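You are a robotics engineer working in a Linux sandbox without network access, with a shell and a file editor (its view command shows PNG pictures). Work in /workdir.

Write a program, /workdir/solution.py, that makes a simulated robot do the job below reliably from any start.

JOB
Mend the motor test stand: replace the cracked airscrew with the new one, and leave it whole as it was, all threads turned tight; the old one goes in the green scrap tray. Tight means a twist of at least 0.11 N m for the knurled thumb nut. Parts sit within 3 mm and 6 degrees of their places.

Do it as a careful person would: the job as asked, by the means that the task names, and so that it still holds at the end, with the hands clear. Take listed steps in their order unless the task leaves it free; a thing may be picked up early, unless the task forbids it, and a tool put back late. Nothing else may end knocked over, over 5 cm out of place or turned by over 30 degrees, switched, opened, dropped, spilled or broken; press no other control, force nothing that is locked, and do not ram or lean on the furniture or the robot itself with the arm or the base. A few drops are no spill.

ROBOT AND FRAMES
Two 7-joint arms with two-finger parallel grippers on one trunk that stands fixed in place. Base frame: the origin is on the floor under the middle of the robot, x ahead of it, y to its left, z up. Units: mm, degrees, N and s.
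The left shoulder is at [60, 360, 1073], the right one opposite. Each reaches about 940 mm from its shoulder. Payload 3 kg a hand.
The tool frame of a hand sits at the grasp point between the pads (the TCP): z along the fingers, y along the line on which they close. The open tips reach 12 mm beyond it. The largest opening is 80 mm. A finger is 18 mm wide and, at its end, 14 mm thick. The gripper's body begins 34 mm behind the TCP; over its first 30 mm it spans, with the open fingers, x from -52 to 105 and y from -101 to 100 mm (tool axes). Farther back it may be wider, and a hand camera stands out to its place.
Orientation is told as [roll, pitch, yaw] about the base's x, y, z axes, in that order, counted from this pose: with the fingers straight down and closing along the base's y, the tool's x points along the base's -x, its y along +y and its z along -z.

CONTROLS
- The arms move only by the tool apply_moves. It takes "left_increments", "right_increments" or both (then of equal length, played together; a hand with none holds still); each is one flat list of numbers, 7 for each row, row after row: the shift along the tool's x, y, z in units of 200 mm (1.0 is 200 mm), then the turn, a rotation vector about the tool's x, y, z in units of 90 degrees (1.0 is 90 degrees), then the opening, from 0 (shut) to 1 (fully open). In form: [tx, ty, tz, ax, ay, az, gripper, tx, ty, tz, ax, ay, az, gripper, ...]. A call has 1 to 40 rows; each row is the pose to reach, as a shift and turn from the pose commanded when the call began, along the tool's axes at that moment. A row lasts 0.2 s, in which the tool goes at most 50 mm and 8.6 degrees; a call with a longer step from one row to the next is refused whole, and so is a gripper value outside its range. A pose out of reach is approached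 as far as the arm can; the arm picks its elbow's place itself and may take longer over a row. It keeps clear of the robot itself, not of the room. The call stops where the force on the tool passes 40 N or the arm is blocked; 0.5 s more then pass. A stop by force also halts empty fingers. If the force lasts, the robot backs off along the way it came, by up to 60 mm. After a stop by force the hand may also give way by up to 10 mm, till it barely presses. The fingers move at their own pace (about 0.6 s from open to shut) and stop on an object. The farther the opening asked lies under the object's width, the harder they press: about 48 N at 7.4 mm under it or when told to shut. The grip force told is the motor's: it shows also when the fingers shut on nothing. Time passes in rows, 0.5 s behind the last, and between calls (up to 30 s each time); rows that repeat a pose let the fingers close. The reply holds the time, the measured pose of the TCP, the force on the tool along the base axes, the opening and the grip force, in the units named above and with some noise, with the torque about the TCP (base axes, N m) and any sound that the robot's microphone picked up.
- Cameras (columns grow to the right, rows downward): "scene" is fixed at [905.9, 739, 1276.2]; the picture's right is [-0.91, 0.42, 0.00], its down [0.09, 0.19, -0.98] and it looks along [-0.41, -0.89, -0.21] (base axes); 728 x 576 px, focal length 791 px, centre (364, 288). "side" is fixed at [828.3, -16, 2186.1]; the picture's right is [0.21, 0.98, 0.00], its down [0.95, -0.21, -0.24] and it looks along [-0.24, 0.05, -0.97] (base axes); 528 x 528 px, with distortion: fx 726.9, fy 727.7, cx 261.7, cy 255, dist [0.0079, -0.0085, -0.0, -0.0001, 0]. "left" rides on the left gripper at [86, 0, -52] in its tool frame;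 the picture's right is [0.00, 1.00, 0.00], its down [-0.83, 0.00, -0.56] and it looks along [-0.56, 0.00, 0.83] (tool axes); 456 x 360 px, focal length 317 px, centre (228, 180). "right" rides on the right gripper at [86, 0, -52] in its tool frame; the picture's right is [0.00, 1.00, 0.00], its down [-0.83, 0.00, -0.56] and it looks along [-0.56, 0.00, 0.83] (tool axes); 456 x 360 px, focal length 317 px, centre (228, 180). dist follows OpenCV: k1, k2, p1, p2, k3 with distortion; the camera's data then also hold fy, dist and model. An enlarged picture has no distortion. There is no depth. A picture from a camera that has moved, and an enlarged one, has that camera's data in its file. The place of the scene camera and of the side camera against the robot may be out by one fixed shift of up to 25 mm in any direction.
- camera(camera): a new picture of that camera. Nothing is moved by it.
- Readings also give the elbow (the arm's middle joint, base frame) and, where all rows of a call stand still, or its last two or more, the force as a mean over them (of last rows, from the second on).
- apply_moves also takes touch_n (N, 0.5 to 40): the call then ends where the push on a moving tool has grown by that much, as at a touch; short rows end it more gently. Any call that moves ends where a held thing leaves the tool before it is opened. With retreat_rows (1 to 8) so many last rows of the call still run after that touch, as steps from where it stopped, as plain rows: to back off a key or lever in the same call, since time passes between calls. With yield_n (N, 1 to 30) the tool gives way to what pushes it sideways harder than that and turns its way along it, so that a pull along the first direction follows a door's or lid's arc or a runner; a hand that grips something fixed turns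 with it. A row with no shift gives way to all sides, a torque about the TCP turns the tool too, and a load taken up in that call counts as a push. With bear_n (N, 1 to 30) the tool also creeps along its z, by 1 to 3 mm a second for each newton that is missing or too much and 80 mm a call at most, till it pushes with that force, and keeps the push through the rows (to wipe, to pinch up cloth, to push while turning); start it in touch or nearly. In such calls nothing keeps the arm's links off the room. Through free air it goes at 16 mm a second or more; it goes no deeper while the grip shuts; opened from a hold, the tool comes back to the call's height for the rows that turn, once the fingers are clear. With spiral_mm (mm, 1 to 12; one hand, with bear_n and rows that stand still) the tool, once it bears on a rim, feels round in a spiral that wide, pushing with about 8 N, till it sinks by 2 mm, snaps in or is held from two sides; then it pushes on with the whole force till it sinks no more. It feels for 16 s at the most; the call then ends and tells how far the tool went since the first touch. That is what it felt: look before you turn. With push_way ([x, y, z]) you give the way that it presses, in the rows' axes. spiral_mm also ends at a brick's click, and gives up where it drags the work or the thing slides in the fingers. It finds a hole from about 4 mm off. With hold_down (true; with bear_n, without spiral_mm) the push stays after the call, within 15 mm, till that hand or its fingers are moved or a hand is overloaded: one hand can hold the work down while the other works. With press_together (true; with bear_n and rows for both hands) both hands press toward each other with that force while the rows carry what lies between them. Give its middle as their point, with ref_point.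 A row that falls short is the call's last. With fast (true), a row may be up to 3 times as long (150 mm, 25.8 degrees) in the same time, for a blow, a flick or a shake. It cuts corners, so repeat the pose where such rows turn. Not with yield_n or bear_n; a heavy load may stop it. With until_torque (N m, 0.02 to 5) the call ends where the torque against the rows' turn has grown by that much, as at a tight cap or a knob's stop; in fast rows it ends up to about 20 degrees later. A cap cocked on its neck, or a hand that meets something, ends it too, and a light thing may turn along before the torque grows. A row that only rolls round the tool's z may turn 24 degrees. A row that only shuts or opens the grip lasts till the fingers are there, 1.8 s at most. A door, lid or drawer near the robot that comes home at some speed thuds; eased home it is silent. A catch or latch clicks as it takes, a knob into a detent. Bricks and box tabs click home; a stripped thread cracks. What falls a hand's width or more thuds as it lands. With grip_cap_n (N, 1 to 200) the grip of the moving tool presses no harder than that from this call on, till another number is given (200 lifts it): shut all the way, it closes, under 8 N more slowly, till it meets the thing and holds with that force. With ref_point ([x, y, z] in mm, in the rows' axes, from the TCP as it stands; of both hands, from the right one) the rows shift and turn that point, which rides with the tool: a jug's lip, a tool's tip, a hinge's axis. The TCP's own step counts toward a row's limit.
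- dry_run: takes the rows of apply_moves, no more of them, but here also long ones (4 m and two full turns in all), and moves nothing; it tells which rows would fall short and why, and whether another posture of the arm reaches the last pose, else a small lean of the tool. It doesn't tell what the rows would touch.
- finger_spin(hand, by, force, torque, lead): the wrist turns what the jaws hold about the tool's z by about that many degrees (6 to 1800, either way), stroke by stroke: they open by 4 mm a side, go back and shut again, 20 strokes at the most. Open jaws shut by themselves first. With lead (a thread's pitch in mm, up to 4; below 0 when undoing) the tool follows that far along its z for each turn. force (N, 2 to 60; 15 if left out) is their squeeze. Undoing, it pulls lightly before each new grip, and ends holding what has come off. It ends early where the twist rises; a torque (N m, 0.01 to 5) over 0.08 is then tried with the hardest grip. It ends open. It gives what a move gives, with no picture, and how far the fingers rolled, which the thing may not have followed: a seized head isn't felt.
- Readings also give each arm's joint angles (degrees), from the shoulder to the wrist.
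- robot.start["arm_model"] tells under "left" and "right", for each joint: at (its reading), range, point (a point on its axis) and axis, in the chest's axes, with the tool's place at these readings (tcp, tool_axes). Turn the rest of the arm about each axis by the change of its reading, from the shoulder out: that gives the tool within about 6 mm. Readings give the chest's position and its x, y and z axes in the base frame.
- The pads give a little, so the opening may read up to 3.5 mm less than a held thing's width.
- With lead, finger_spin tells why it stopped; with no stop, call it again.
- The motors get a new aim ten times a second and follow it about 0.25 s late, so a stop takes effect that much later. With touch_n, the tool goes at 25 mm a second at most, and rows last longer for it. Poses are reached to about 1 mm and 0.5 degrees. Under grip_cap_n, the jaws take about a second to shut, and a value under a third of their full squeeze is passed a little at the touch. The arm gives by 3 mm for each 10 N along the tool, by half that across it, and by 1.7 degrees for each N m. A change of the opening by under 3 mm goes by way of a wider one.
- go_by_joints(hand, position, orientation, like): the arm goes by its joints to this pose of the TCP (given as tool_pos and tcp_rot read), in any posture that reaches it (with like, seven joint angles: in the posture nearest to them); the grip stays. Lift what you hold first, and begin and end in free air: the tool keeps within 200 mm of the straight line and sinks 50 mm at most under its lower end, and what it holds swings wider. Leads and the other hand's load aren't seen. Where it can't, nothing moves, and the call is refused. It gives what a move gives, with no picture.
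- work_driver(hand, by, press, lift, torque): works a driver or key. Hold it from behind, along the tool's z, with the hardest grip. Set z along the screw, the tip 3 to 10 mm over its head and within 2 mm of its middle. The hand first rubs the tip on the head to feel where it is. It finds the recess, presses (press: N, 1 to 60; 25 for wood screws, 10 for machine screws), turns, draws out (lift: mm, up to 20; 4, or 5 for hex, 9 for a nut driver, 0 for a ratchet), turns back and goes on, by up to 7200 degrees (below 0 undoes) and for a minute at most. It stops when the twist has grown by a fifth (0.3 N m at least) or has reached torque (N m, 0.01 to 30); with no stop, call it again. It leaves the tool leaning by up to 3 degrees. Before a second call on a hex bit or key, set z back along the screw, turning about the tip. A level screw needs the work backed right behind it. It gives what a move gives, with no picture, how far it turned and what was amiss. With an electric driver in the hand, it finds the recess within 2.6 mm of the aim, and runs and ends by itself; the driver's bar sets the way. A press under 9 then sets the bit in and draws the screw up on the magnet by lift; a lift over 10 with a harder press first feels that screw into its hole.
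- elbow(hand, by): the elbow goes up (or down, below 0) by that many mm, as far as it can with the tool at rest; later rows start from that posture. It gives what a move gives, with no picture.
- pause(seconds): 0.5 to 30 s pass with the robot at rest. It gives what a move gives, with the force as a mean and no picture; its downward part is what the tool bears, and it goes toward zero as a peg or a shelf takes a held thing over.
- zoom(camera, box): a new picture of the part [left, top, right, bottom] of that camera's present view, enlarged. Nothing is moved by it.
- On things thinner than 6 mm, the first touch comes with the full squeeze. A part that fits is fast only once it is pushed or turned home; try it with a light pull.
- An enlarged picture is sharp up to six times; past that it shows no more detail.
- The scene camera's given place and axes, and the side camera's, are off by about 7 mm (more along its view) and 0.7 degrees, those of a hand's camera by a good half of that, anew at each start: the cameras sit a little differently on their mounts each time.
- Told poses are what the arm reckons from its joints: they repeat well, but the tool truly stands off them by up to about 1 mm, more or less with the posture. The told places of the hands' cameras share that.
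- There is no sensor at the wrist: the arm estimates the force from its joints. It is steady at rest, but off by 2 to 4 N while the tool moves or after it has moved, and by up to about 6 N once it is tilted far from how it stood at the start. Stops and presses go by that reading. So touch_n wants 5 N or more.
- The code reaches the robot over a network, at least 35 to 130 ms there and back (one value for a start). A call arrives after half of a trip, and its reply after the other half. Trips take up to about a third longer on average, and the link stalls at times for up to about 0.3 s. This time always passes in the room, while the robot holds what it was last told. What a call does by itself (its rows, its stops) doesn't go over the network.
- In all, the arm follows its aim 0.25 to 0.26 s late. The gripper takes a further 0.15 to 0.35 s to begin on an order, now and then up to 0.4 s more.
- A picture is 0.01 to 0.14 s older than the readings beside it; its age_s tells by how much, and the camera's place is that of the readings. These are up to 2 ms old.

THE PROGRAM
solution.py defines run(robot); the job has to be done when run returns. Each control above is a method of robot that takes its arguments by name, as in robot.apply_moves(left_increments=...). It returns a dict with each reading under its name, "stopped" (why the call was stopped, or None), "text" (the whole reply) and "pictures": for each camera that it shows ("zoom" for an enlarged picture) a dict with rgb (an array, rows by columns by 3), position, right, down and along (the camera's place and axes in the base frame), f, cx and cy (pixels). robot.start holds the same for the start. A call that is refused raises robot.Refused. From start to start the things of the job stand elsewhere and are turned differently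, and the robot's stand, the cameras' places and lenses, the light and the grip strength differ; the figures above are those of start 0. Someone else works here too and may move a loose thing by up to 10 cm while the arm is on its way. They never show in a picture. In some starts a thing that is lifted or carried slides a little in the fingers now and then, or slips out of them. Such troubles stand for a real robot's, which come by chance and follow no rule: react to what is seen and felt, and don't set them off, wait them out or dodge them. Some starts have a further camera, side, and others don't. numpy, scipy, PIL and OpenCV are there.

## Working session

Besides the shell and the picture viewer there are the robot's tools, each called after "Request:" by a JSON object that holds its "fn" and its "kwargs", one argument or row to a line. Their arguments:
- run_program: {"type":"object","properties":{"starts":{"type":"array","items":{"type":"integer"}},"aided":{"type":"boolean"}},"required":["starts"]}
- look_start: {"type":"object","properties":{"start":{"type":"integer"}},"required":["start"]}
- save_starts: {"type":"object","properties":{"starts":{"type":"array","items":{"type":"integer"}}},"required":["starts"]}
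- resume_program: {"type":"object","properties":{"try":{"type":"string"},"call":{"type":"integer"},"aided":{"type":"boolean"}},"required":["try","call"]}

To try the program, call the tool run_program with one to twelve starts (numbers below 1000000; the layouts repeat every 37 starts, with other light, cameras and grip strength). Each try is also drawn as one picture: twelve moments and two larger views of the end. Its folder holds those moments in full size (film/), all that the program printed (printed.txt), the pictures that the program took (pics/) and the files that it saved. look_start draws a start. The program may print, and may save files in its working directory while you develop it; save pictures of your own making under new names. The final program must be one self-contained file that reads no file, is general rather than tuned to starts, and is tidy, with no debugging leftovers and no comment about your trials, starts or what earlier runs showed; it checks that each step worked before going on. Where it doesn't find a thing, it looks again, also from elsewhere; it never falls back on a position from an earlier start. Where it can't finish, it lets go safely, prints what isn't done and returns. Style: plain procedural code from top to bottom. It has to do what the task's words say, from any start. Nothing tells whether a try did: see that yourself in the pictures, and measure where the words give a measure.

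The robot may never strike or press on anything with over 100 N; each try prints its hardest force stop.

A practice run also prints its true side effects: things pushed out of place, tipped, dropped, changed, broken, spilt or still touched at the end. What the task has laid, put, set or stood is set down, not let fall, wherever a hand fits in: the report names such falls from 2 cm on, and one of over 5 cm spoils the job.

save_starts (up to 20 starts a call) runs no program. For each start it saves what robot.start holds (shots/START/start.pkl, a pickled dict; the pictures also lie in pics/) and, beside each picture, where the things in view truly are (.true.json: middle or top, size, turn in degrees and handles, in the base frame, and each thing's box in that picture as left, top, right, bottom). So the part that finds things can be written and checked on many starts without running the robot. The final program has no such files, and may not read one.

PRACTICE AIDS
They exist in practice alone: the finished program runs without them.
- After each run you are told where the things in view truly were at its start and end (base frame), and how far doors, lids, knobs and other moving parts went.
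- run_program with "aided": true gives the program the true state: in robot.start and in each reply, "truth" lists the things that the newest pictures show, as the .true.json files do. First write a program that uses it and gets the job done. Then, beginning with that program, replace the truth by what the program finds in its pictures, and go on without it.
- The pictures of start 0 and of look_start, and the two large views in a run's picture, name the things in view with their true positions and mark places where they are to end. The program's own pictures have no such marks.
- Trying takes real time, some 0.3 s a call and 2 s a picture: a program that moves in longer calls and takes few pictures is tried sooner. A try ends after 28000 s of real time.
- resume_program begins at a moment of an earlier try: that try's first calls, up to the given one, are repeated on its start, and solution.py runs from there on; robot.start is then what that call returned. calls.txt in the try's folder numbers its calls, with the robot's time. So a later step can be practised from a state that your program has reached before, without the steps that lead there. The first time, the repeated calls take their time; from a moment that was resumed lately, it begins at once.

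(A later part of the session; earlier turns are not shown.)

```bash
cd /workdir; wc -l parts/*.py; cat parts/a_head.py parts/b_vision.py
```

```text
  178 parts/a_head.py
  298 parts/b_vision.py
  177 parts/c_motion.py
  156 parts/d_plan.py
  101 parts/e_find.py
  282 parts/f_handle.py
  210 parts/g_steps.py
 1402 total
"""Mend the motor test stand: change the cracked airscrew for the new one.

The spinner and the thumb nut come off and are stood on the bench, the old airscrew goes into the
scrap tray, and the new airscrew, the nut and the spinner go on.  Things are found by laying their
outlines over the edges in the hand cameras' pictures.  Units are mm, degrees and N.  The position
of a part is a point on its bore where the fingers hold it, and its own z runs along that bore.
"""
import itertools
from types import SimpleNamespace

import cv2
import numpy as np
from scipy import ndimage
from scipy.spatial.transform import Rotation

UP = np.array([0.0, 0.0, 1.0])

# The robot
HANDS = ('left', 'right')
SIDE = {'left': 1, 'right': -1}
MID_YAW = {'left': -65, 'right': 65}    # the wrist turns YAW_RANGE either way from here
YAW_RANGE = 145
REACH = 705                             # shoulder to wrist, a little short of a straight arm
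CAMERA_PLACE = np.array([86.0, 0.0, -52.0])
CAMERA_AXES = np.array([[0, 1, 0], [-0.8271, 0, -0.5621], [-0.5621, 0, 0.8271]])
HAND_FRONT = np.array([(x, y, -34) for x in (-32, 0, 32) for y in range(-100, 101, 20)]
                      + [(x, y, -34) for x in (-52, 55, 80, 105) for y in (-20, 20)], float)
FINGER_ENDS = np.array([(x, y, 12) for x in (-9, 9) for y in (-1, 1)], float)

# The parts: profiles as (radius, height), the edge of one blade, and heights over the bench
SPINNER = [(14.1, -12), (14.05, 2), (13.35, 6), (12.4, 10), (10.8, 14), (8.7, 18), (6.4, 21), (3.9, 23.5), (0.3, 25)]
NUT = [(9.85, -6.5), (9.85, 6.5)]
BLADE = [(10, 5.7, -1.6), (15, 6.3, -1.7), (21, 9.5, -2.7), (28, 11.9, -3.5), (38, 10.9, -3.7), (50, 7.5, -2.8),
         (65, 3.4, -1.4), (80, 1.2, -0.7), (88.5, 0, 1.2), (85.6, -6.5, 2), (81.3, -10.5, 2.2), (76, -12.6, 2.3),
         (65, -13.2, 2.8), (50, -12.6, 3.7), (35, -10.9, 4), (22, -9.1, 3.3), (11, -6.8, 1.6)]
BLADE_NORMAL = np.array([0, 0.238, 0.9713])    # near the tip
TRAY_RIM = np.array([(107.5, 37.5, 25), (-107.5, 37.5, 25), (-107.5, -37.5, 25), (107.5, -37.5, 25), (107.5, 37.5, 25)])
TRAY_FLOOR, AIRSCREW_SEAT, NUT_SEAT, SPINNER_SEAT = 4, 103.5, 116.5, 123
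SHAFT_TOP, NUT_TOP, SPINNER_TOP = 119, 123, 148
THREAD_PITCH = 1.0
TIGHT = 0.2                             # N m, with a margin over the 0.11 that is asked for
AWKWARD = 3                             # the cost of a grip from which it is worth making room first

job = SimpleNamespace()


class Failed(Exception):
    """A step cannot be finished."""


class Slipped(Exception):
    """The held part has left the fingers."""


# ---------------------------------------------------------------- geometry and outlines

def turned(yaw, pitch=0, roll=0):
    return Rotation.from_euler('xyz', np.stack(np.broadcast_arrays(roll, pitch, yaw), -1), degrees=True).as_matrix()


def tool_rotation(yaw, pitch=0, roll=0):
    return turned(yaw, pitch, roll) * [-1, 1, -1]


def yaw_of(rot):
    """The heading at right angles to the y axis, which stays level however far a thing is pitched."""
    return np.degrees(np.arctan2(-rot[0, 1], rot[1, 1]))


def tilt_of(rot, yaw):
    """How far the z axis leans from the vertical toward that heading."""
    return np.degrees(np.arctan2(rot[0, 2] * np.cos(np.radians(yaw)) + rot[1, 2] * np.sin(np.radians(yaw)), rot[2, 2]))


def is_lying(rot):
    return abs(rot[2, 2]) < 0.7


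def rest_height(part, rot):
    return part.radius if is_lying(rot) else part.below


def nearest(angle, to, period):
    """The angle, shifted by whole periods to lie nearest to another."""
    return (angle - to + period / 2) % period - period / 2 + to


def unit(vector):
    return vector / np.linalg.norm(vector)


def apart(a, b):
    """Level distance between two points."""
    return np.linalg.norm((a - b)[..., :2], axis=-1)


def at_height(pos, height):
    return np.array([pos[0], pos[1], height])


def stand_point(height):
    return job.stand.pos + height * UP


def on_shaft(pos):
    return apart(pos, job.stand.pos) < 6 and pos[2] > job.bench + AIRSCREW_SEAT - 6


def sits_true(part):
    """Is a part known to be down on its seat, and an airscrew turned as the old one was?"""
    askew = part.length and (part.rot[2, 2] < 0 or abs(nearest(yaw_of(part.rot) - job.blade_yaw, 0, 180)) > 3.5)
    return part.known and on_shaft(part.pos) and abs(part.pos[2] - job.bench - part.seat) < 1.8 and not askew


def lies_in_tray(part):
    tips = (part.pos + np.outer([-1, 1], (part.length + part.radius - 1) * part.rot[:, 0]) - job.tray.pos) @ job.tray.rot
    return (np.abs(tips) < [108, 34, 18]).all()


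def plan_grid(middle, half, cell):
    steps = np.arange(-half, half + cell / 2, cell)
    return middle + np.stack([*np.meshgrid(steps, steps), np.zeros((len(steps), len(steps)))], -1)


def ring(radius, height, count=48):
    angle = np.linspace(0, 2 * np.pi, count + 1)
    return np.stack([radius * np.cos(angle), radius * np.sin(angle), np.full(count + 1, height)], 1)


def strokes(points, length):
    """A polyline cut into pieces of about that length."""
    points = np.asarray(points, float)
    way = np.append(0, np.cumsum(np.linalg.norm(np.diff(points, axis=0), axis=1)))
    marks = np.linspace(0, way[-1], max(2, int(way[-1] / length) + 1))
    cuts = np.stack([np.interp(marks, way, column) for column in points.T], 1)
    return np.stack([cuts[:-1], cuts[1:]], 1)


def silhouette(profile, eye):
    """The contour of a convex turned body as seen from eye."""
    cloud = np.concatenate([ring(radius, height) for radius, height in profile])
    local = (cloud - eye) @ np.linalg.svd((cloud.mean(0) - eye)[None])[2].T
    hull = cv2.convexHull((1000 * local[:, 1:] / local[:, :1]).astype(np.float32), returnPoints=False)[:, 0]
    return strokes(cloud[np.append(hull, hull[0])], 1)


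def spinner_outline(eye):
    return silhouette(SPINNER, eye)


def nut_outline(eye):
    face = np.copysign(6.5, eye[2])
    return np.concatenate([silhouette(NUT, eye), strokes(ring(9.85, face), 1), strokes(ring(3.1, face), 0.5)])


def airscrew_outline(eye):
    blade, face = strokes(BLADE, 3), np.copysign(5.5, eye[2])
    return np.concatenate([blade, blade * [-1, -1, 1], strokes(ring(9, face), 2), strokes(ring(3.2, face), 1.5)])


def stand_outline(eye):
    """The spinner with the airscrew's blades under it."""
    blade = strokes(BLADE, 3)[2:-2] + (AIRSCREW_SEAT - SPINNER_SEAT) * UP
    return np.concatenate([silhouette(SPINNER, eye), blade, blade * [-1, -1, 1]])


def tray_outline(eye):
    return np.concatenate([strokes(TRAY_RIM, 6), strokes(TRAY_RIM - np.sign(TRAY_RIM) * [3.5, 3.5, 0], 6)])


def finger_outline(opening):
    """The edges of both fingers that face the hand's camera, in the tool frame."""
    edges = [[(9, 0.5, 10.4), (9, 14.3, 10.4)], [(9, 9.2, 10), (9, 9.2, -5)], [(9, 14.3, 10), (9, 14.3, -5)],
             [(9, 0, -4.9), (9, 8, -4.9)], [(9, 8.5, -5), (1, 8.5, -5)], [(9, 15.5, -5), (9, 18.3, -9.5)]]
    finger = np.concatenate([strokes(edge, 1) for edge in edges]) + [0, opening / 2, 0]
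    return np.concatenate([finger, finger * [1, -1, 1]])


# ---------------------------------------------------------------- pictures

def edge_map(image):
    """Edges of even strength whatever their contrast, as the cosine and sine of twice their normal's angle."""
    gx, gy = cv2.Sobel(image, cv2.CV_32F, 1, 0), cv2.Sobel(image, cv2.CV_32F, 0, 1)
    power = (gx * gx + gy * gy).sum(2)
    scale = cv2.dilate(power, np.ones((5, 5))) + 3 * np.median(power) + 4
    return np.dstack([(gx * gx - gy * gy).sum(2) / scale, (2 * gx * gy).sum(2) / scale])


def edge_codes(ends):
    """What edge_map holds along strokes with these ends."""
    step = ends[:, 1] - ends[:, 0]
    angle = 2 * np.arctan2(step[:, 0], -step[:, 1])
    return np.stack([np.cos(angle), np.sin(angle)], 1).astype(np.float32)


def take_view(hand):
    if not job.arms[hand].calibrated:
        calibrate_camera(hand)
    picture = job.robot.camera(camera=hand)['pictures'][hand]
    pos, rot = pose(hand)
    rgb = cv2.GaussianBlur(np.asarray(picture['rgb'], np.float32), (0, 0), 1)
    return SimpleNamespace(rgb=rgb, edges=edge_map(rgb), eye=pos + rot @ job.arms[hand].camera, axes=CAMERA_AXES @ rot.T,
                           f=picture['f'], centre=np.array([picture['cx'], picture['cy']]) - 0.5)


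def project(view, points):
    local = (points - view.eye) @ view.axes.T
    return view.centre + view.f * local[..., :2] / np.maximum(local[..., 2:], 1)


def ray(view, pixel):
    return unit(np.append((np.asarray(pixel) - view.centre) / view.f, 1) @ view.axes)


def on_level(view, way, height):
    """Where a ray from the camera comes down to that height."""
    return view.eye + way * (height - view.eye[2]) / min(way[2], -0.05)


def sample(image, pixels):
    """The image at these pixels, zero outside it."""
    rows = pixels.reshape(-1, pixels.shape[-2], 2).astype(np.float32)
    return cv2.remap(image, rows, None, cv2.INTER_LINEAR).reshape(pixels.shape[:-1] + image.shape[2:])


def shift(way):
    return np.append(way, [0, 0, 0])


def twist(way):
    return np.append([0, 0, 0], way)


def displaced(pos, rot, motion):
    return pos + motion[:3], Rotation.from_rotvec(np.radians(motion[3:])).as_matrix() @ rot


def trace(view, outline, pos, rot, freedoms):
    """An outline's pixels, the edges to expect there and their flow with each freedom; None if it is out of view."""
    lines = outline((view.eye - pos) @ rot)
    ends = project(view, pos + lines @ rot.T)
    inside = ((ends > 0) & (ends < view.rgb.shape[1::-1])).all((1, 2))
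    if inside.mean() < 0.45:
        return None
    middles = lines[inside].mean(1)
    pixels = project(view, pos + middles @ rot.T)
    nudged = [displaced(pos, rot, motion / 10) for motion in freedoms]
    flows = np.array([10 * (project(view, p + middles @ r.T) - pixels) for p, r in nudged], np.float32)
    return SimpleNamespace(edges=view.edges, pixels=pixels.astype(np.float32), codes=edge_codes(ends[inside]), flows=flows)


def fit(views, outline, pos, rot, freedoms):
    """Move an outline within its freedoms onto the pictures' edges, coarse to fine: position, rotation, score."""
    freedoms, step = np.array(freedoms, float), 2.0
    while True:
        traces = [line for view in views if (line := trace(view, outline, pos, rot, freedoms))]
        if not traces:
            return pos, rot, 0.0
        spans = np.max([np.sqrt((line.flows ** 2).sum(2).mean(1)) for line in traces], 0)
        while np.prod(2 * np.ceil(spans / step) + 1) > 12000:
            step *= 1.25
        counts = np.ceil(spans / step - 0.2).clip(1).astype(int)
        grid = np.array(list(itertools.product(*[np.linspace(-1, 1, 2 * n + 1) for n in counts])), np.float32)
        scores = 0
        for line in traces:
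            edges = line.edges if step < 1.5 else cv2.GaussianBlur(line.edges, (0, 0), step / 2)
            found = sample(edges, line.pixels + np.tensordot(grid, line.flows, 1))
            scores += found.reshape(len(grid), -1) @ line.codes.ravel() / len(line.codes) / len(traces)
        pos, rot = displaced(pos, rot, grid[scores.argmax()] @ freedoms)
        if step < 0.3:
            return pos, rot, float(scores.max())
        freedoms *= np.minimum(0.7, 1.5 / counts)[:, None]
        step /= 2


def fit_part(views, part, pos, rot, across, deep, tip=0):
    """Fit a part, free by so much across the bench, along the last line of sight, and to tip unless it stands."""
    freedoms = [shift([across, 0, 0]), shift([0, across, 0])]
    if part is not job.tray:
        freedoms.append(shift(deep * unit(pos - views[-1].eye)))
    if part.length or is_lying(rot):
        freedoms.append(twist(UP * (max(5, across) if part.length else 25)))
        if tip and part is not job.tray:
            freedoms.append(twist(tip * rot[:, 1]))
    return fit(views, part.outline, pos, rot, freedoms)


def is_red(rgb):
    red, green, blue = np.moveaxis(rgb, -1, 0)
    return (red > 1.45 * np.maximum(green, blue) + 4) & (np.abs(green - blue) < 0.22 * red)


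def is_brass(rgb):
    tint = np.median((rgb + 1) / (rgb.mean(2, keepdims=True) + 1), (0, 1))
    red, green, blue = np.moveaxis(rgb / tint, -1, 0)
    return (blue < 0.72 * green - 1) & (green > 0.68 * red) & (green < 1.05 * red)


def is_green(rgb):
    red, green, blue = np.moveaxis(rgb, -1, 0)
    return (green > 1.4 * red + 2) & (green > 1.1 * blue)


def shade(view, pos, rot):
    """How bright an airscrew's darker blade is against what lies around it."""
    grey, blade = view.rgb.mean(2), (np.array(BLADE[2:7]) + BLADE[15:10:-1]) / 2
    blades = np.median(sample(grey, project(view, pos + np.stack([blade, blade * [-1, -1, 1]]) @ rot.T)), 1)
    around = sample(grey, project(view, pos + np.stack([ring(radius, 0) for radius in (40, 60, 80, 100)])))
    return blades[blades > 0].min() / np.percentile(around[around > 0], 65) if blades.any() and around.any() else 0


def colour_match(view, part, pos, rot):
    """How well an airscrew has its shade, or a round part's colour fills its contour and ends there; up to 1."""
    if part is job.tray:
        return 1
    if part.length:
        return 1 - np.clip(abs(shade(view, pos, rot) - part.shade), 0, 0.55)
    pixels = project(view, pos + silhouette(part.profile, (view.eye - pos) @ rot)[:, 0] @ rot.T)
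    middle = pixels.mean(0)
    rings = np.stack([middle + share * (pixels - middle) for share in (0.4, 0.6, 0.8, 1.3)])
    shares = sample(part.colour(view.rgb).astype(np.float32), rings).mean(1)
    return shares[:3].mean() - shares[3]


def likeness(view, part, pos, rot):
    """How much a picture looks like the part in about this pose, by its edges and its colour."""
    slack = np.linalg.norm(pos - view.eye) / 100
    pos, rot, score = fit([view], part.outline, pos, rot, [shift(slack * way) for way in view.axes[:2]])
    return score * min(1, 0.2 + colour_match(view, part, pos, rot))


def patches(view, part):
    """For each patch of a round part's colour: its direction, and how far off the part would be to look so big."""
    mask = cv2.morphologyEx(part.colour(view.rgb).astype(np.uint8), cv2.MORPH_OPEN, np.ones((3, 3)))
    _, _, stats, middles = cv2.connectedComponentsWithStats(ndimage.binary_fill_holes(mask).astype(np.uint8))
    face = 2.6 * part.radius ** 2 + 0.5 * part.radius * (part.below + part.above)
    return [(ray(view, middle), view.f * np.sqrt(face / area))
            for middle, area in zip(middles[1:], stats[1:, cv2.CC_STAT_AREA]) if area > 40]


def attitudes(part):
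    """A round part standing, and lying with its bore to all sides."""
    return [np.eye(3)] + [turned(yaw, part.tilts[1]) for yaw in range(0, part.period, 45)]


def round_guesses(view, part):
    """Where a nut or spinner may be: on the shaft, or standing or lying behind a patch of its colour."""
    guesses = [(stand_point(part.seat + 3), np.eye(3))]
    for way, distance in patches(view, part):
        middle = on_level(view, way, job.bench + part.radius)
        if 0.6 < distance / np.linalg.norm(middle - view.eye) < 1.8 and apart(middle, job.stand.pos) < 400:
            guesses += [(middle - (part.above - part.below) / 4 * rot[:, 2], rot) for rot in attitudes(part)]
    return guesses


def airscrew_guesses(view, part):
    """Where an airscrew may be: on the shaft, or at the best matches of its outline laid flat, either way up."""
    cell, half = 1.5, 66
    grid = plan_grid(on_level(view, view.axes[2], job.bench + 12), 300, cell)
    pixels = project(view, grid)
    seen = cv2.erode(sample(np.ones(view.rgb.shape[:2], np.float32), pixels), np.ones((5, 5))) > 0.99
    edges = (edge_map(sample(view.rgb, pixels)) * seen[..., None]).astype(np.float32)
    edges = cv2.GaussianBlur(edges, (0, 0), 1) - cv2.GaussianBlur(edges, (0, 0), 3)
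    edges = cv2.copyMakeBorder(edges, half, half, half, half, cv2.BORDER_CONSTANT)
    turns = [turned(yaw, tilt) for tilt in part.tilts for yaw in range(0, 180, 3)]
    best, which = np.zeros(grid.shape[:2], np.float32), np.zeros(grid.shape[:2], int)
    for index, rot in enumerate(turns):
        lines = airscrew_outline(UP @ rot) @ rot.T
        ends = (lines - lines[..., 2:] * view.axes[2] / view.axes[2, 2])[..., :2] / cell + half
        columns, rows = ends.mean(1).round().astype(int).T
        pattern = np.zeros((2 * half + 1, 2 * half + 1, 2), np.float32)
        pattern[rows, columns] = edge_codes(ends)
        match = cv2.matchTemplate(edges, pattern, cv2.TM_CCORR)
        which[match > best] = index
        best = np.maximum(best, match)
    guesses = [(stand_point(part.seat + 3), turned(job.blade_yaw + yaw)) for yaw in range(0, 180, 10)]
    for _ in range(8):
        row, column = np.unravel_index(best.argmax(), best.shape)
        rot = turns[which[row, column]]
        guesses += [(grid[row, column], rot), (grid[row, column], rot @ turned(0, 180))]
        cv2.circle(best, (int(column), int(row)), 12, 0, -1)
    return guesses


def tray_guesses(view, tray):
    """Green areas of the tray's size."""
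    cell = 3
    grid = plan_grid(on_level(view, view.axes[2], job.bench + tray.above), 360, cell)
    green = sample(is_green(view.rgb).astype(np.uint8), project(view, grid))
    green = cv2.morphologyEx(green, cv2.MORPH_CLOSE, np.ones((13, 13)))
    guesses = []
    for contour in cv2.findContours(green, cv2.RETR_EXTERNAL, cv2.CHAIN_APPROX_SIMPLE)[0]:
        middle, (first, second), yaw = cv2.minAreaRect(contour)
        if 195 < cell * max(first, second) < 260 and 60 < cell * min(first, second) < 110:
            pos = grid[0, 0] + [cell * middle[0], cell * middle[1], -tray.above]
            guesses.append((pos, turned(yaw if first > second else yaw + 90)))
    return guesses


def note_pose(view, part, pos, rot):
    """Keep a fitted pose, set true where it all but lies flat, on the bench or on its seat."""
    yaw = yaw_of(rot)
    for tilt in part.tilts:
        if abs(nearest(tilt_of(rot, yaw) - tilt, 0, 360)) < 4:
            rot = turned(yaw, tilt)
    for level in (job.bench + rest_height(part, rot), job.bench + part.seat):
        if abs(pos[2] - level) < 3:
            pos = on_level(view, unit(pos - view.eye), level)
    part.pos, part.rot, part.known = pos, rot, True


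def may_rest(part, pos, rot):
    """Could a part rest in this pose: not sunk into the bench, not afloat, and not where its twin is?"""
    height = pos[2] - job.bench - rest_height(part, rot)
    highest = 130 if apart(pos, job.stand.pos) < 45 else 35 if part.length else 16
    twins = [other for other in job.things if other is not part and other.outline is part.outline and other.known]
    return -5 < height < highest and all(np.linalg.norm(pos - twin.pos) > 12 for twin in twins)


def spot(views, part):
    """Look for a part all over the last picture, check the likeliest poses in all of them, and note the best."""
    view, across = views[-1], 10 if part is job.tray else 6
    fits = [fit_part([view], part, pos, rot, across, 14) for pos, rot in part.guesses(view, part)]
    fits.sort(key=lambda result: -result[2] * colour_match(view, part, *result[:2]))
    best = part.least_score
    for pos, rot, _ in fits[:8]:
        if len(views) > 1:
            pos, rot, _ = fit_part(views, part, pos, rot, 3, 20, tip=14)
        score = np.mean([likeness(each, part, pos, rot) for each in views])
        score -= 0.08 * sum(np.linalg.norm(pos - decoy) < 12 for decoy in part.decoys)
        if score > best and may_rest(part, pos, rot):
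            best = score
            note_pose(view, part, pos, rot)
    return part.known


def confirm(view, part):
    """Measure a part closely where it is thought to be, standing or lying; False if it is not there."""
    best, part.known, guesses = 0.28, False, [(part.pos, part.rot)]
    if not part.length and not on_shaft(part.pos):
        guesses += [(pos, rot) for pos, rot in round_guesses(view, part) if np.linalg.norm(pos - part.pos) < 40]
    for pos, rot in guesses:
        pos, rot, score = fit_part([view], part, pos, rot, 6, 8)
        score *= min(1, 0.2 + colour_match(view, part, pos, rot))
        if score > best and may_rest(part, pos, rot):
            best = score + 0.02
            note_pose(view, part, pos, rot)
    return part.known


def confirm_tray(view):
    """Measure the tray closely, with an airscrew in front of it; False if it is not where it was."""
    tray = job.tray
    freedoms = [shift(8 * tray.rot[:, 0]), shift(9 * tray.rot[:, 1]), twist(4 * UP)]
    pos, rot, score = fit([view], tray_outline, tray.pos, tray.rot, freedoms)
    sides = pos + np.array([(x, y, 15) for x in range(-90, 91, 10) for y in (-34, 34)]) @ rot.T
    green = sample(np.where(is_green(view.rgb), 1, -1).astype(np.float32), project(view, sides))
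    tray.known = score > tray.least_score and green.sum() > 0
    if tray.known:
        tray.pos, tray.rot = pos, rot
    return tray.known


def bare_bench(view):
    """The plain, evenly coloured area of a picture that surrounds the stand."""
    logs = np.log(cv2.GaussianBlur(view.rgb, (0, 0), 1) + 20)
    detail = np.abs(logs - cv2.GaussianBlur(logs, (0, 0), 3)).max(2)
    labels = ndimage.label(cv2.erode((detail < 0.022).astype(np.uint8), np.ones((5, 5))))[0]
    around = project(view, job.stand.pos + np.concatenate([ring(radius, 0) for radius in (80, 100, 120, 140)]))
    votes = np.bincount(ndimage.map_coordinates(labels, around.T[::-1], order=0), minlength=2)
    area = labels == 1 + votes[1:].argmax()
    hue = logs - logs.mean(2, keepdims=True)
    area &= np.abs(hue - np.median(hue[area], 0)).max(2) < 0.09
    return cv2.dilate(area.astype(np.uint8), np.ones((7, 7)))
```

```bash
cd /workdir; cat parts/c_motion.py parts/d_plan.py
```

```text
# ---------------------------------------------------------------- moving

def pose(hand):
    roll, pitch, yaw = job.reply[hand + '_tcp_rot']
    return np.array(job.reply[hand + '_tool_pos'], float), tool_rotation(yaw, pitch, roll)


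def tcp(hand):
    return pose(hand)[0]


def wrist_yaw(hand):
    return nearest(yaw_of(pose(hand)[1]), MID_YAW[hand], 360)


def load_pose(hand):
    pos, rot = pose(hand)
    return pos + rot @ job.arms[hand].offset, rot @ job.arms[hand].hold


def note_load(hand, part_pos, part_rot):
    """Keep how the held part sits in the fingers."""
    pos, rot = pose(hand)
    job.arms[hand].offset, job.arms[hand].hold = (part_pos - pos) @ rot, rot.T @ part_rot


def shoulder(hand):
    return np.array(job.robot.start['chest position']) + [60, 360 * SIDE[hand], 0]


def stretch(hand, pos, rot):
    """How far the wrist is from the shoulder with the tool at this pose."""
    axis = rot[..., 2]
    arm = pos - 207 * axis - shoulder(hand)
    along = (arm * axis).sum(-1)
    return np.hypot(np.linalg.norm(arm - along[..., None] * axis, axis=-1) - 88, along)


def in_reach(hand, pos, rot):
    """The position, drawn toward the shoulder as far as the arm needs."""
    points = pos + np.outer(np.arange(0, 400, 2), unit(at_height(shoulder(hand), pos[2]) - pos))
    return points[np.argmax(stretch(hand, points, rot) <= REACH)]


def clear_height(hand, pitch):
    """How high the TCP has to be for the hand and its load to pass over the stand."""
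    arm, points, top = job.arms[hand], np.concatenate([HAND_FRONT, FINGER_ENDS]), SPINNER_TOP + 14
    if arm.held:
        load = arm.offset + arm.held.outline(500 * unit(np.ones(3)))[:, 0] @ arm.hold.T
        points, top = np.concatenate([points, load]), NUT_TOP + 9
    return job.bench + top - (points @ tool_rotation(0, pitch)[2]).min()


def order(hand, control, /, **arguments):
    """Make one call to the robot; tell why it stopped, and raise Slipped if it lost what it held."""
    job.reply = getattr(job.robot, control)(**arguments)
    job.heard += job.reply['text']
    stop, arm = job.reply['stopped'] or '', job.arms[hand]
    if arm.held and 'left the tool' in stop:
        job.reply = job.robot.pause(seconds=0.5)
    if arm.held and job.reply[hand + '_opening'] < arm.gripped - 3:
        part, arm.held = arm.held, None
        part.pos = load_pose(hand)[0]
        set_fingers(hand, part.width + 10)
        raise Slipped(part.name)
    return stop


def send_rows(hand, motions, **options):
    rows = [float(value) for motion in motions for value in (*motion, job.arms[hand].opening / 80)]
    return order(hand, 'apply_moves', **{hand + '_increments': rows}, **options)


def stay(hand, **options):
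    return send_rows(hand, np.zeros((4, 6)), **options)


def set_fingers(hand, opening, **options):
    if opening != job.arms[hand].opening:
        job.arms[hand].opening = opening
        stay(hand, **options)


def next_rows(hand, legs):
    """As many rows along these legs as one call takes, and the legs that are then left."""
    arm, (start, rot), rows = job.arms[hand], pose(hand), []
    pos, angles = start, np.array([wrist_yaw(hand), tilt_of(-rot, wrist_yaw(hand))])
    for index, (end, step, *attitude) in enumerate(legs):
        arm.yaw, arm.pitch = attitude or (arm.yaw, arm.pitch)
        swing = [arm.yaw, arm.pitch] - angles
        count = int(max(np.linalg.norm(end - pos) / step, np.linalg.norm(swing) / 7.5)) + 1
        for share in np.append(np.arange(1, count + 1), count) / count:
            point, tool = pos + share * (end - pos), tool_rotation(*angles + share * swing)
            if share < 1 and abs(swing[0]) > 20 and step > 10:
                point = in_reach(hand, point, tool)
            turn = Rotation.from_matrix(rot.T @ tool).as_rotvec(degrees=True)
            if len(rows) == 40 or np.linalg.norm(turn) > 165:
                return rows, legs[index:]
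            rows.append(np.append((point - start) @ rot / 200, turn / 90))
        pos, angles = end, angles + swing
    return rows, []


def move(hand, *legs, **options):
    """Go along straight legs, each (end, mm a row) or (end, mm a row, yaw, pitch); tell why the arm stopped, if it did."""
    for _ in range(6):
        rows, legs = next_rows(hand, legs)
        stop = send_rows(hand, rows, **options)
        if stop or not legs:
            break
    return stop


def go(hand, *legs, within=4):
    """Move through free air, and make sure of getting there."""
    end = legs[-1][0]
    for _ in range(3):
        stop = move(hand, *legs)
        if stop and 'left the tool' not in stop:
            raise Failed(f'the {hand} arm was stopped: {stop}')
        if np.linalg.norm(tcp(hand) - end) < within:
            return
        legs = legs if stop else legs[-1:]
    if np.linalg.norm(tcp(hand) - end) > 4:
        raise Failed(f'the {hand} arm does not get to {end.round()}')


def glide(hand, pos, rot, step):
    """Go straight through free air to a pose of any orientation, turning evenly on the way."""
    start, start_rot = pose(hand)
    way, turn = (pos - start) @ start_rot, Rotation.from_matrix(start_rot.T @ rot).as_rotvec(degrees=True)
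    count = int(max(np.linalg.norm(way) / step, np.linalg.norm(turn) / 7.5)) + 1
    send_rows(hand, np.outer(np.arange(1, count + 3).clip(0, count) / count, np.append(way / 200, turn / 90)))
    if np.linalg.norm(tcp(hand) - pos) > 4 or np.abs(pose(hand)[1] - rot).max() > 0.07:
        raise Failed(f'the {hand} arm does not get to {pos.round()}')


def legs_over(hand, pos, yaw, pitch):
    """The way up and over the top of the stand to a pose above pos; none if the hand is about there."""
    arm, (start, rot) = job.arms[hand], pose(hand)
    if apart(pos, start) < 12 and abs(yaw - arm.yaw) < 10 and abs(pitch - arm.pitch) < 6:
        return []
    height = max(clear_height(hand, arm.pitch), clear_height(hand, pitch))
    legs = [(in_reach(hand, at_height(start, height), rot), 25)] if start[2] < height - 2 else []
    return legs + [(in_reach(hand, at_height(pos, max(pos[2], height)), tool_rotation(yaw, pitch)), 35, yaw, pitch)]


def rest_place(hand):
    return np.array([430, 430 * SIDE[hand], clear_height(hand, 0) + 50])


def rest(hand):
    go(hand, *legs_over(hand, rest_place(hand), 0, 0), (rest_place(hand), 25, 0, 0))
    job.arms[hand].resting = True


def make_way(hand):
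    for other in HANDS:
        if other != hand and not job.arms[other].resting:
            rest(other)
    job.arms[hand].resting = False


def travel(hand, pos, yaw, pitch=0, within=4):
    """Go to a pose by way of the top of the stand, with the other hand out of the way."""
    make_way(hand)
    go(hand, *legs_over(hand, pos, yaw, pitch), (pos, 25, yaw, pitch), within=within)


def view_from_above(hand, target, yaw, height):
    """A picture with the target in its middle, as far as the arm reaches."""
    rot = tool_rotation(yaw)
    travel(hand, in_reach(hand, target + rot[:, 0] * (0.68 * (height + 52) - 86) + height * UP, rot), yaw, within=200)
    set_fingers(hand, 80)
    return take_view(hand)


# ---------------------------------------------------------------- choosing grips and places

def clearance(points, part):
    """How far points are from the nearest known thing at their height, other than this part."""
    gaps = np.full(points.shape[:-1], 99.0)
    for thing in job.things + job.fixtures:
        if thing.name != part.name and thing.known:
            offset = (points - thing.pos) @ turned(yaw_of(thing.rot))
            beyond = np.abs(offset[..., :2]) - [thing.length, thing.breadth]
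            gap = apart(beyond.clip(0), 0) - thing.radius
            if thing is job.tray and lies_in_tray(part):
                gap = np.maximum(gap, -beyond.max(-1))
            beside = (offset[..., 2] < thing.above + 2) & (offset[..., 2] > -thing.below - 25)
            gaps = np.where(beside, np.minimum(gaps, gap), gaps)
    return gaps


def finger_room(part, point, tool, opening):
    """How far the ends of the fingers, this far open at this pose, are from other things."""
    ends = np.concatenate([FINGER_ENDS * [1, opening / 2 + thickness, 1] for thickness in (0, 9, 18)])
    return clearance(np.expand_dims(point, -2) + ends @ np.swapaxes(tool, -1, -2), part).min(-1)


def unseen(points):
    """Which points are low enough to meet clutter, and have not been seen with bare bench behind them."""
    bare = np.any([sample(mask, project(view, points)) > 0 for view, mask in job.survey], 0)
    return ~bare & (points[..., 2] < job.bench + 90)


def approach(part, pos, rot, grip):
    """The TCP's way to a grip: a point back along the fingers, one straight over the grip, and the grip itself."""
    tool, underside = tool_rotation(grip.yaw, grip.pitch), pos - rest_height(part, rot) * UP
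    raised = underside[2] > job.bench + 13
    tips = part.radius - 8 if is_lying(rot) else 2.5 if raised else 1.5
    height = tips - (FINGER_ENDS @ tool[..., 2, :].T).min(0)
    point = underside + np.multiply.outer(height, UP)
    over = point + (26 if raised else 8) * UP
    return over - 40 * tool[..., 2], over, point


def heading(part, rot, yaw):
    """The yaw nearest to this one at which the fingers close across a part's blades and across its bore."""
    return nearest(yaw_of(rot), yaw, 180) if part.length or is_lying(rot) else yaw


def grips(hand, part, pos, rot):
    """All ways for a hand to hold a part in this pose, each with a cost that tells how awkward it is.

    The lean of a grip is the hand's pitch against the part, and its skew is how far from square it
    takes a lying part, which only serves to bring that nearer.
    """
    yaws = {round(heading(part, rot, MID_YAW[hand] + turn), 3) for turn in range(-180, 180, 15)}
    skews = (0, -30, 30) if is_lying(rot) and not part.length else (0,)
    ways = [(yaw + skew, nearest(lean + tilt_of(rot, yaw), 0, part.period), lean, skew, 0.0)
            for yaw, lean, skew in itertools.product(yaws, part.leans, skews)]
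    ways = np.rec.fromrecords(ways, names='yaw,pitch,lean,skew,cost')
    tool, (back, over, point) = tool_rotation(ways.yaw, ways.pitch), approach(part, pos, rot, ways)
    usable = ((abs(ways.yaw - MID_YAW[hand]) <= YAW_RANGE) & (abs(ways.pitch) <= 86)
              & (np.maximum(stretch(hand, back, tool), stretch(hand, point, tool)) <= REACH)
              & (point[:, 2] + (tool[:, 2] @ HAND_FRONT.T).min(1) > job.bench + 4))
    ways, tool, back, over, point = (values[usable] for values in (ways, tool, back, over, point))
    if not len(ways):
        return ways
    stations = [start - depth * tool[..., 2] for start in (point, over) for depth in (0, 30, 60, 90)]
    front = HAND_FRONT @ tool.transpose(0, 2, 1)
    swept = np.concatenate([station[:, None] + front for station in stations + [back + 40 * UP, back + 80 * UP]], 1)
    gap = clearance(swept, part).min(1)
    room = 99 if on_shaft(pos) else finger_room(part, point, tool, part.width + 7)
    ends = point[:, None] + FINGER_ENDS * [1, 25, 1] @ tool.transpose(0, 2, 1)
    body = point[:, None] + front
    ways.cost = (3 * (1 - gap.clip(0, 25) / 25) ** 2 + (unseen(body) * (job.bench + 90 - body[..., 2])).mean(1) / 20
                 + np.interp(room, [-4, 0, 8], [5, 1, 0]) + unseen(ends).mean(1)
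                 + abs(ways.pitch) / 60 + (ways.pitch / 60) ** 2 + abs(ways.skew) / 15
                 + abs(ways.yaw - MID_YAW[hand]) / 1000 + 0.25 * (hand != job.main_hand)
                 + (part is job.nut) * (ways.lean != 0))
    failures = np.zeros(len(ways))
    for place, other_hand, grip in part.bad_grips:
        if other_hand == hand and np.linalg.norm(place - pos) < 10:
            failures += (abs(ways.yaw - grip.yaw) < 25) & (abs(ways.pitch - grip.pitch) < 12)
    ways.cost += 2 * failures
    return ways[(gap > 3) & (failures < 4)]


def all_grips(part, pos, rot):
    return {hand: grips(hand, part, pos, rot) for hand in HANDS}


def awkwardness(part, pos):
    """The cost of the easiest grip on a part if it lay there."""
    return min(ways.cost.min(initial=20) for ways in all_grips(part, pos, part.rot).values())


def same_hold(first, second):
    return (first.lean == second.lean) & (first.skew == second.skew)


def plan_carry(picks, puts):
    """The hand and the grips that take a part most easily from one pose to another; None if no hand can."""
    plans = []
    for hand in HANDS:
        first, second = picks[hand][:, None], puts[hand][None]
        costs = first.cost + second.cost + abs(first.yaw - second.yaw) / 400
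        costs[~same_hold(first, second)] = np.inf
        if np.isfinite(costs).any():
            row, column = np.unravel_index(costs.argmin(), costs.shape)
            plans.append(SimpleNamespace(hand=hand, cost=costs.min(), pick=picks[hand][row], put=puts[hand][column]))
    return min(plans, key=lambda plan: plan.cost, default=None)


def free_places(part):
    """Poses in which a part would rest on bare bench the same way up as now, the roomiest and nearest first."""
    tilt = min(part.tilts, key=lambda tilt: abs(np.cos(np.radians(tilt)) - part.rot[2, 2]))
    tilt = 0 if part.period == 180 and not part.length and not is_lying(part.rot) else tilt
    upright = not part.length and tilt == 0
    spots = plan_grid(job.stand.pos, 240, 10 if upright else 20).reshape(-1, 3)
    around = spots[:, None] + np.concatenate([ring(radius, 0, 16) for radius in (35, 50, 65)])
    costs = (unseen(around) | (clearance(around, part) < 0)).mean(1) + apart(spots, job.stand.pos) / 400
    if upright:
        offset = spots - job.stand.pos
        costs += ((80 - SIDE[job.main_hand] * offset[:, 1]).clip(0) / 150 + (45 - clearance(spots, part)).clip(0) / 40
                  + (85 - abs(offset @ turned(job.blade_yaw)[:, 1])).clip(0) / 100)
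    reach = part.length or (0 if upright else 15)
    cover = np.concatenate([ring(radius, 0, 8) + [x, 0, 0] for radius in (8, part.radius + 2)
                            for x in np.unique(np.linspace(-reach, reach, 9))])
    places = []
    for yaw in [0] if upright else range(0, part.period, 15 if part.length else 30):
        points, rot = spots[:, None] + cover @ turned(yaw).T, turned(yaw, tilt)
        free = ~(unseen(points) | (clearance(points, part) < 5)).any(1)
        places += [(cost, spot + rest_height(part, rot) * UP, rot) for cost, spot in zip(costs[free], spots[free])]
    return sorted(places, key=lambda place: place[0])[:40 if upright else 500]


def stopover(part, goal=None):
    """The best free place on a part's way to the goal; failing that, one as near to the goal as it can be taken."""
    picks, routes = all_grips(part, part.pos, part.rot), []
    puts = goal and all_grips(part, *goal)
    for cost, pos, rot in free_places(part):
        holds = all_grips(part, pos, rot)
        first = plan_carry(picks, holds)
        if first:
            if goal:
                second = plan_carry(holds, puts)
                cost += second.cost if second else 100 + apart(pos, goal[0]) / 100
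            routes.append((first.cost + cost, first, (pos, rot)))
    if not routes:
        raise Failed(f'no hand can take the {part.name} from where it lies')
    return min(routes, key=lambda route: route[0])


def best_put(hand, pos, rot):
    """The grip at that pose to which the hand can bring what it holds; None if there is none."""
    arm = job.arms[hand]
    ways = grips(hand, arm.held, pos, rot)
    return min(ways[same_hold(ways, arm.grip)], key=lambda way: way.cost + abs(way.yaw - arm.yaw) / 400, default=None)
```

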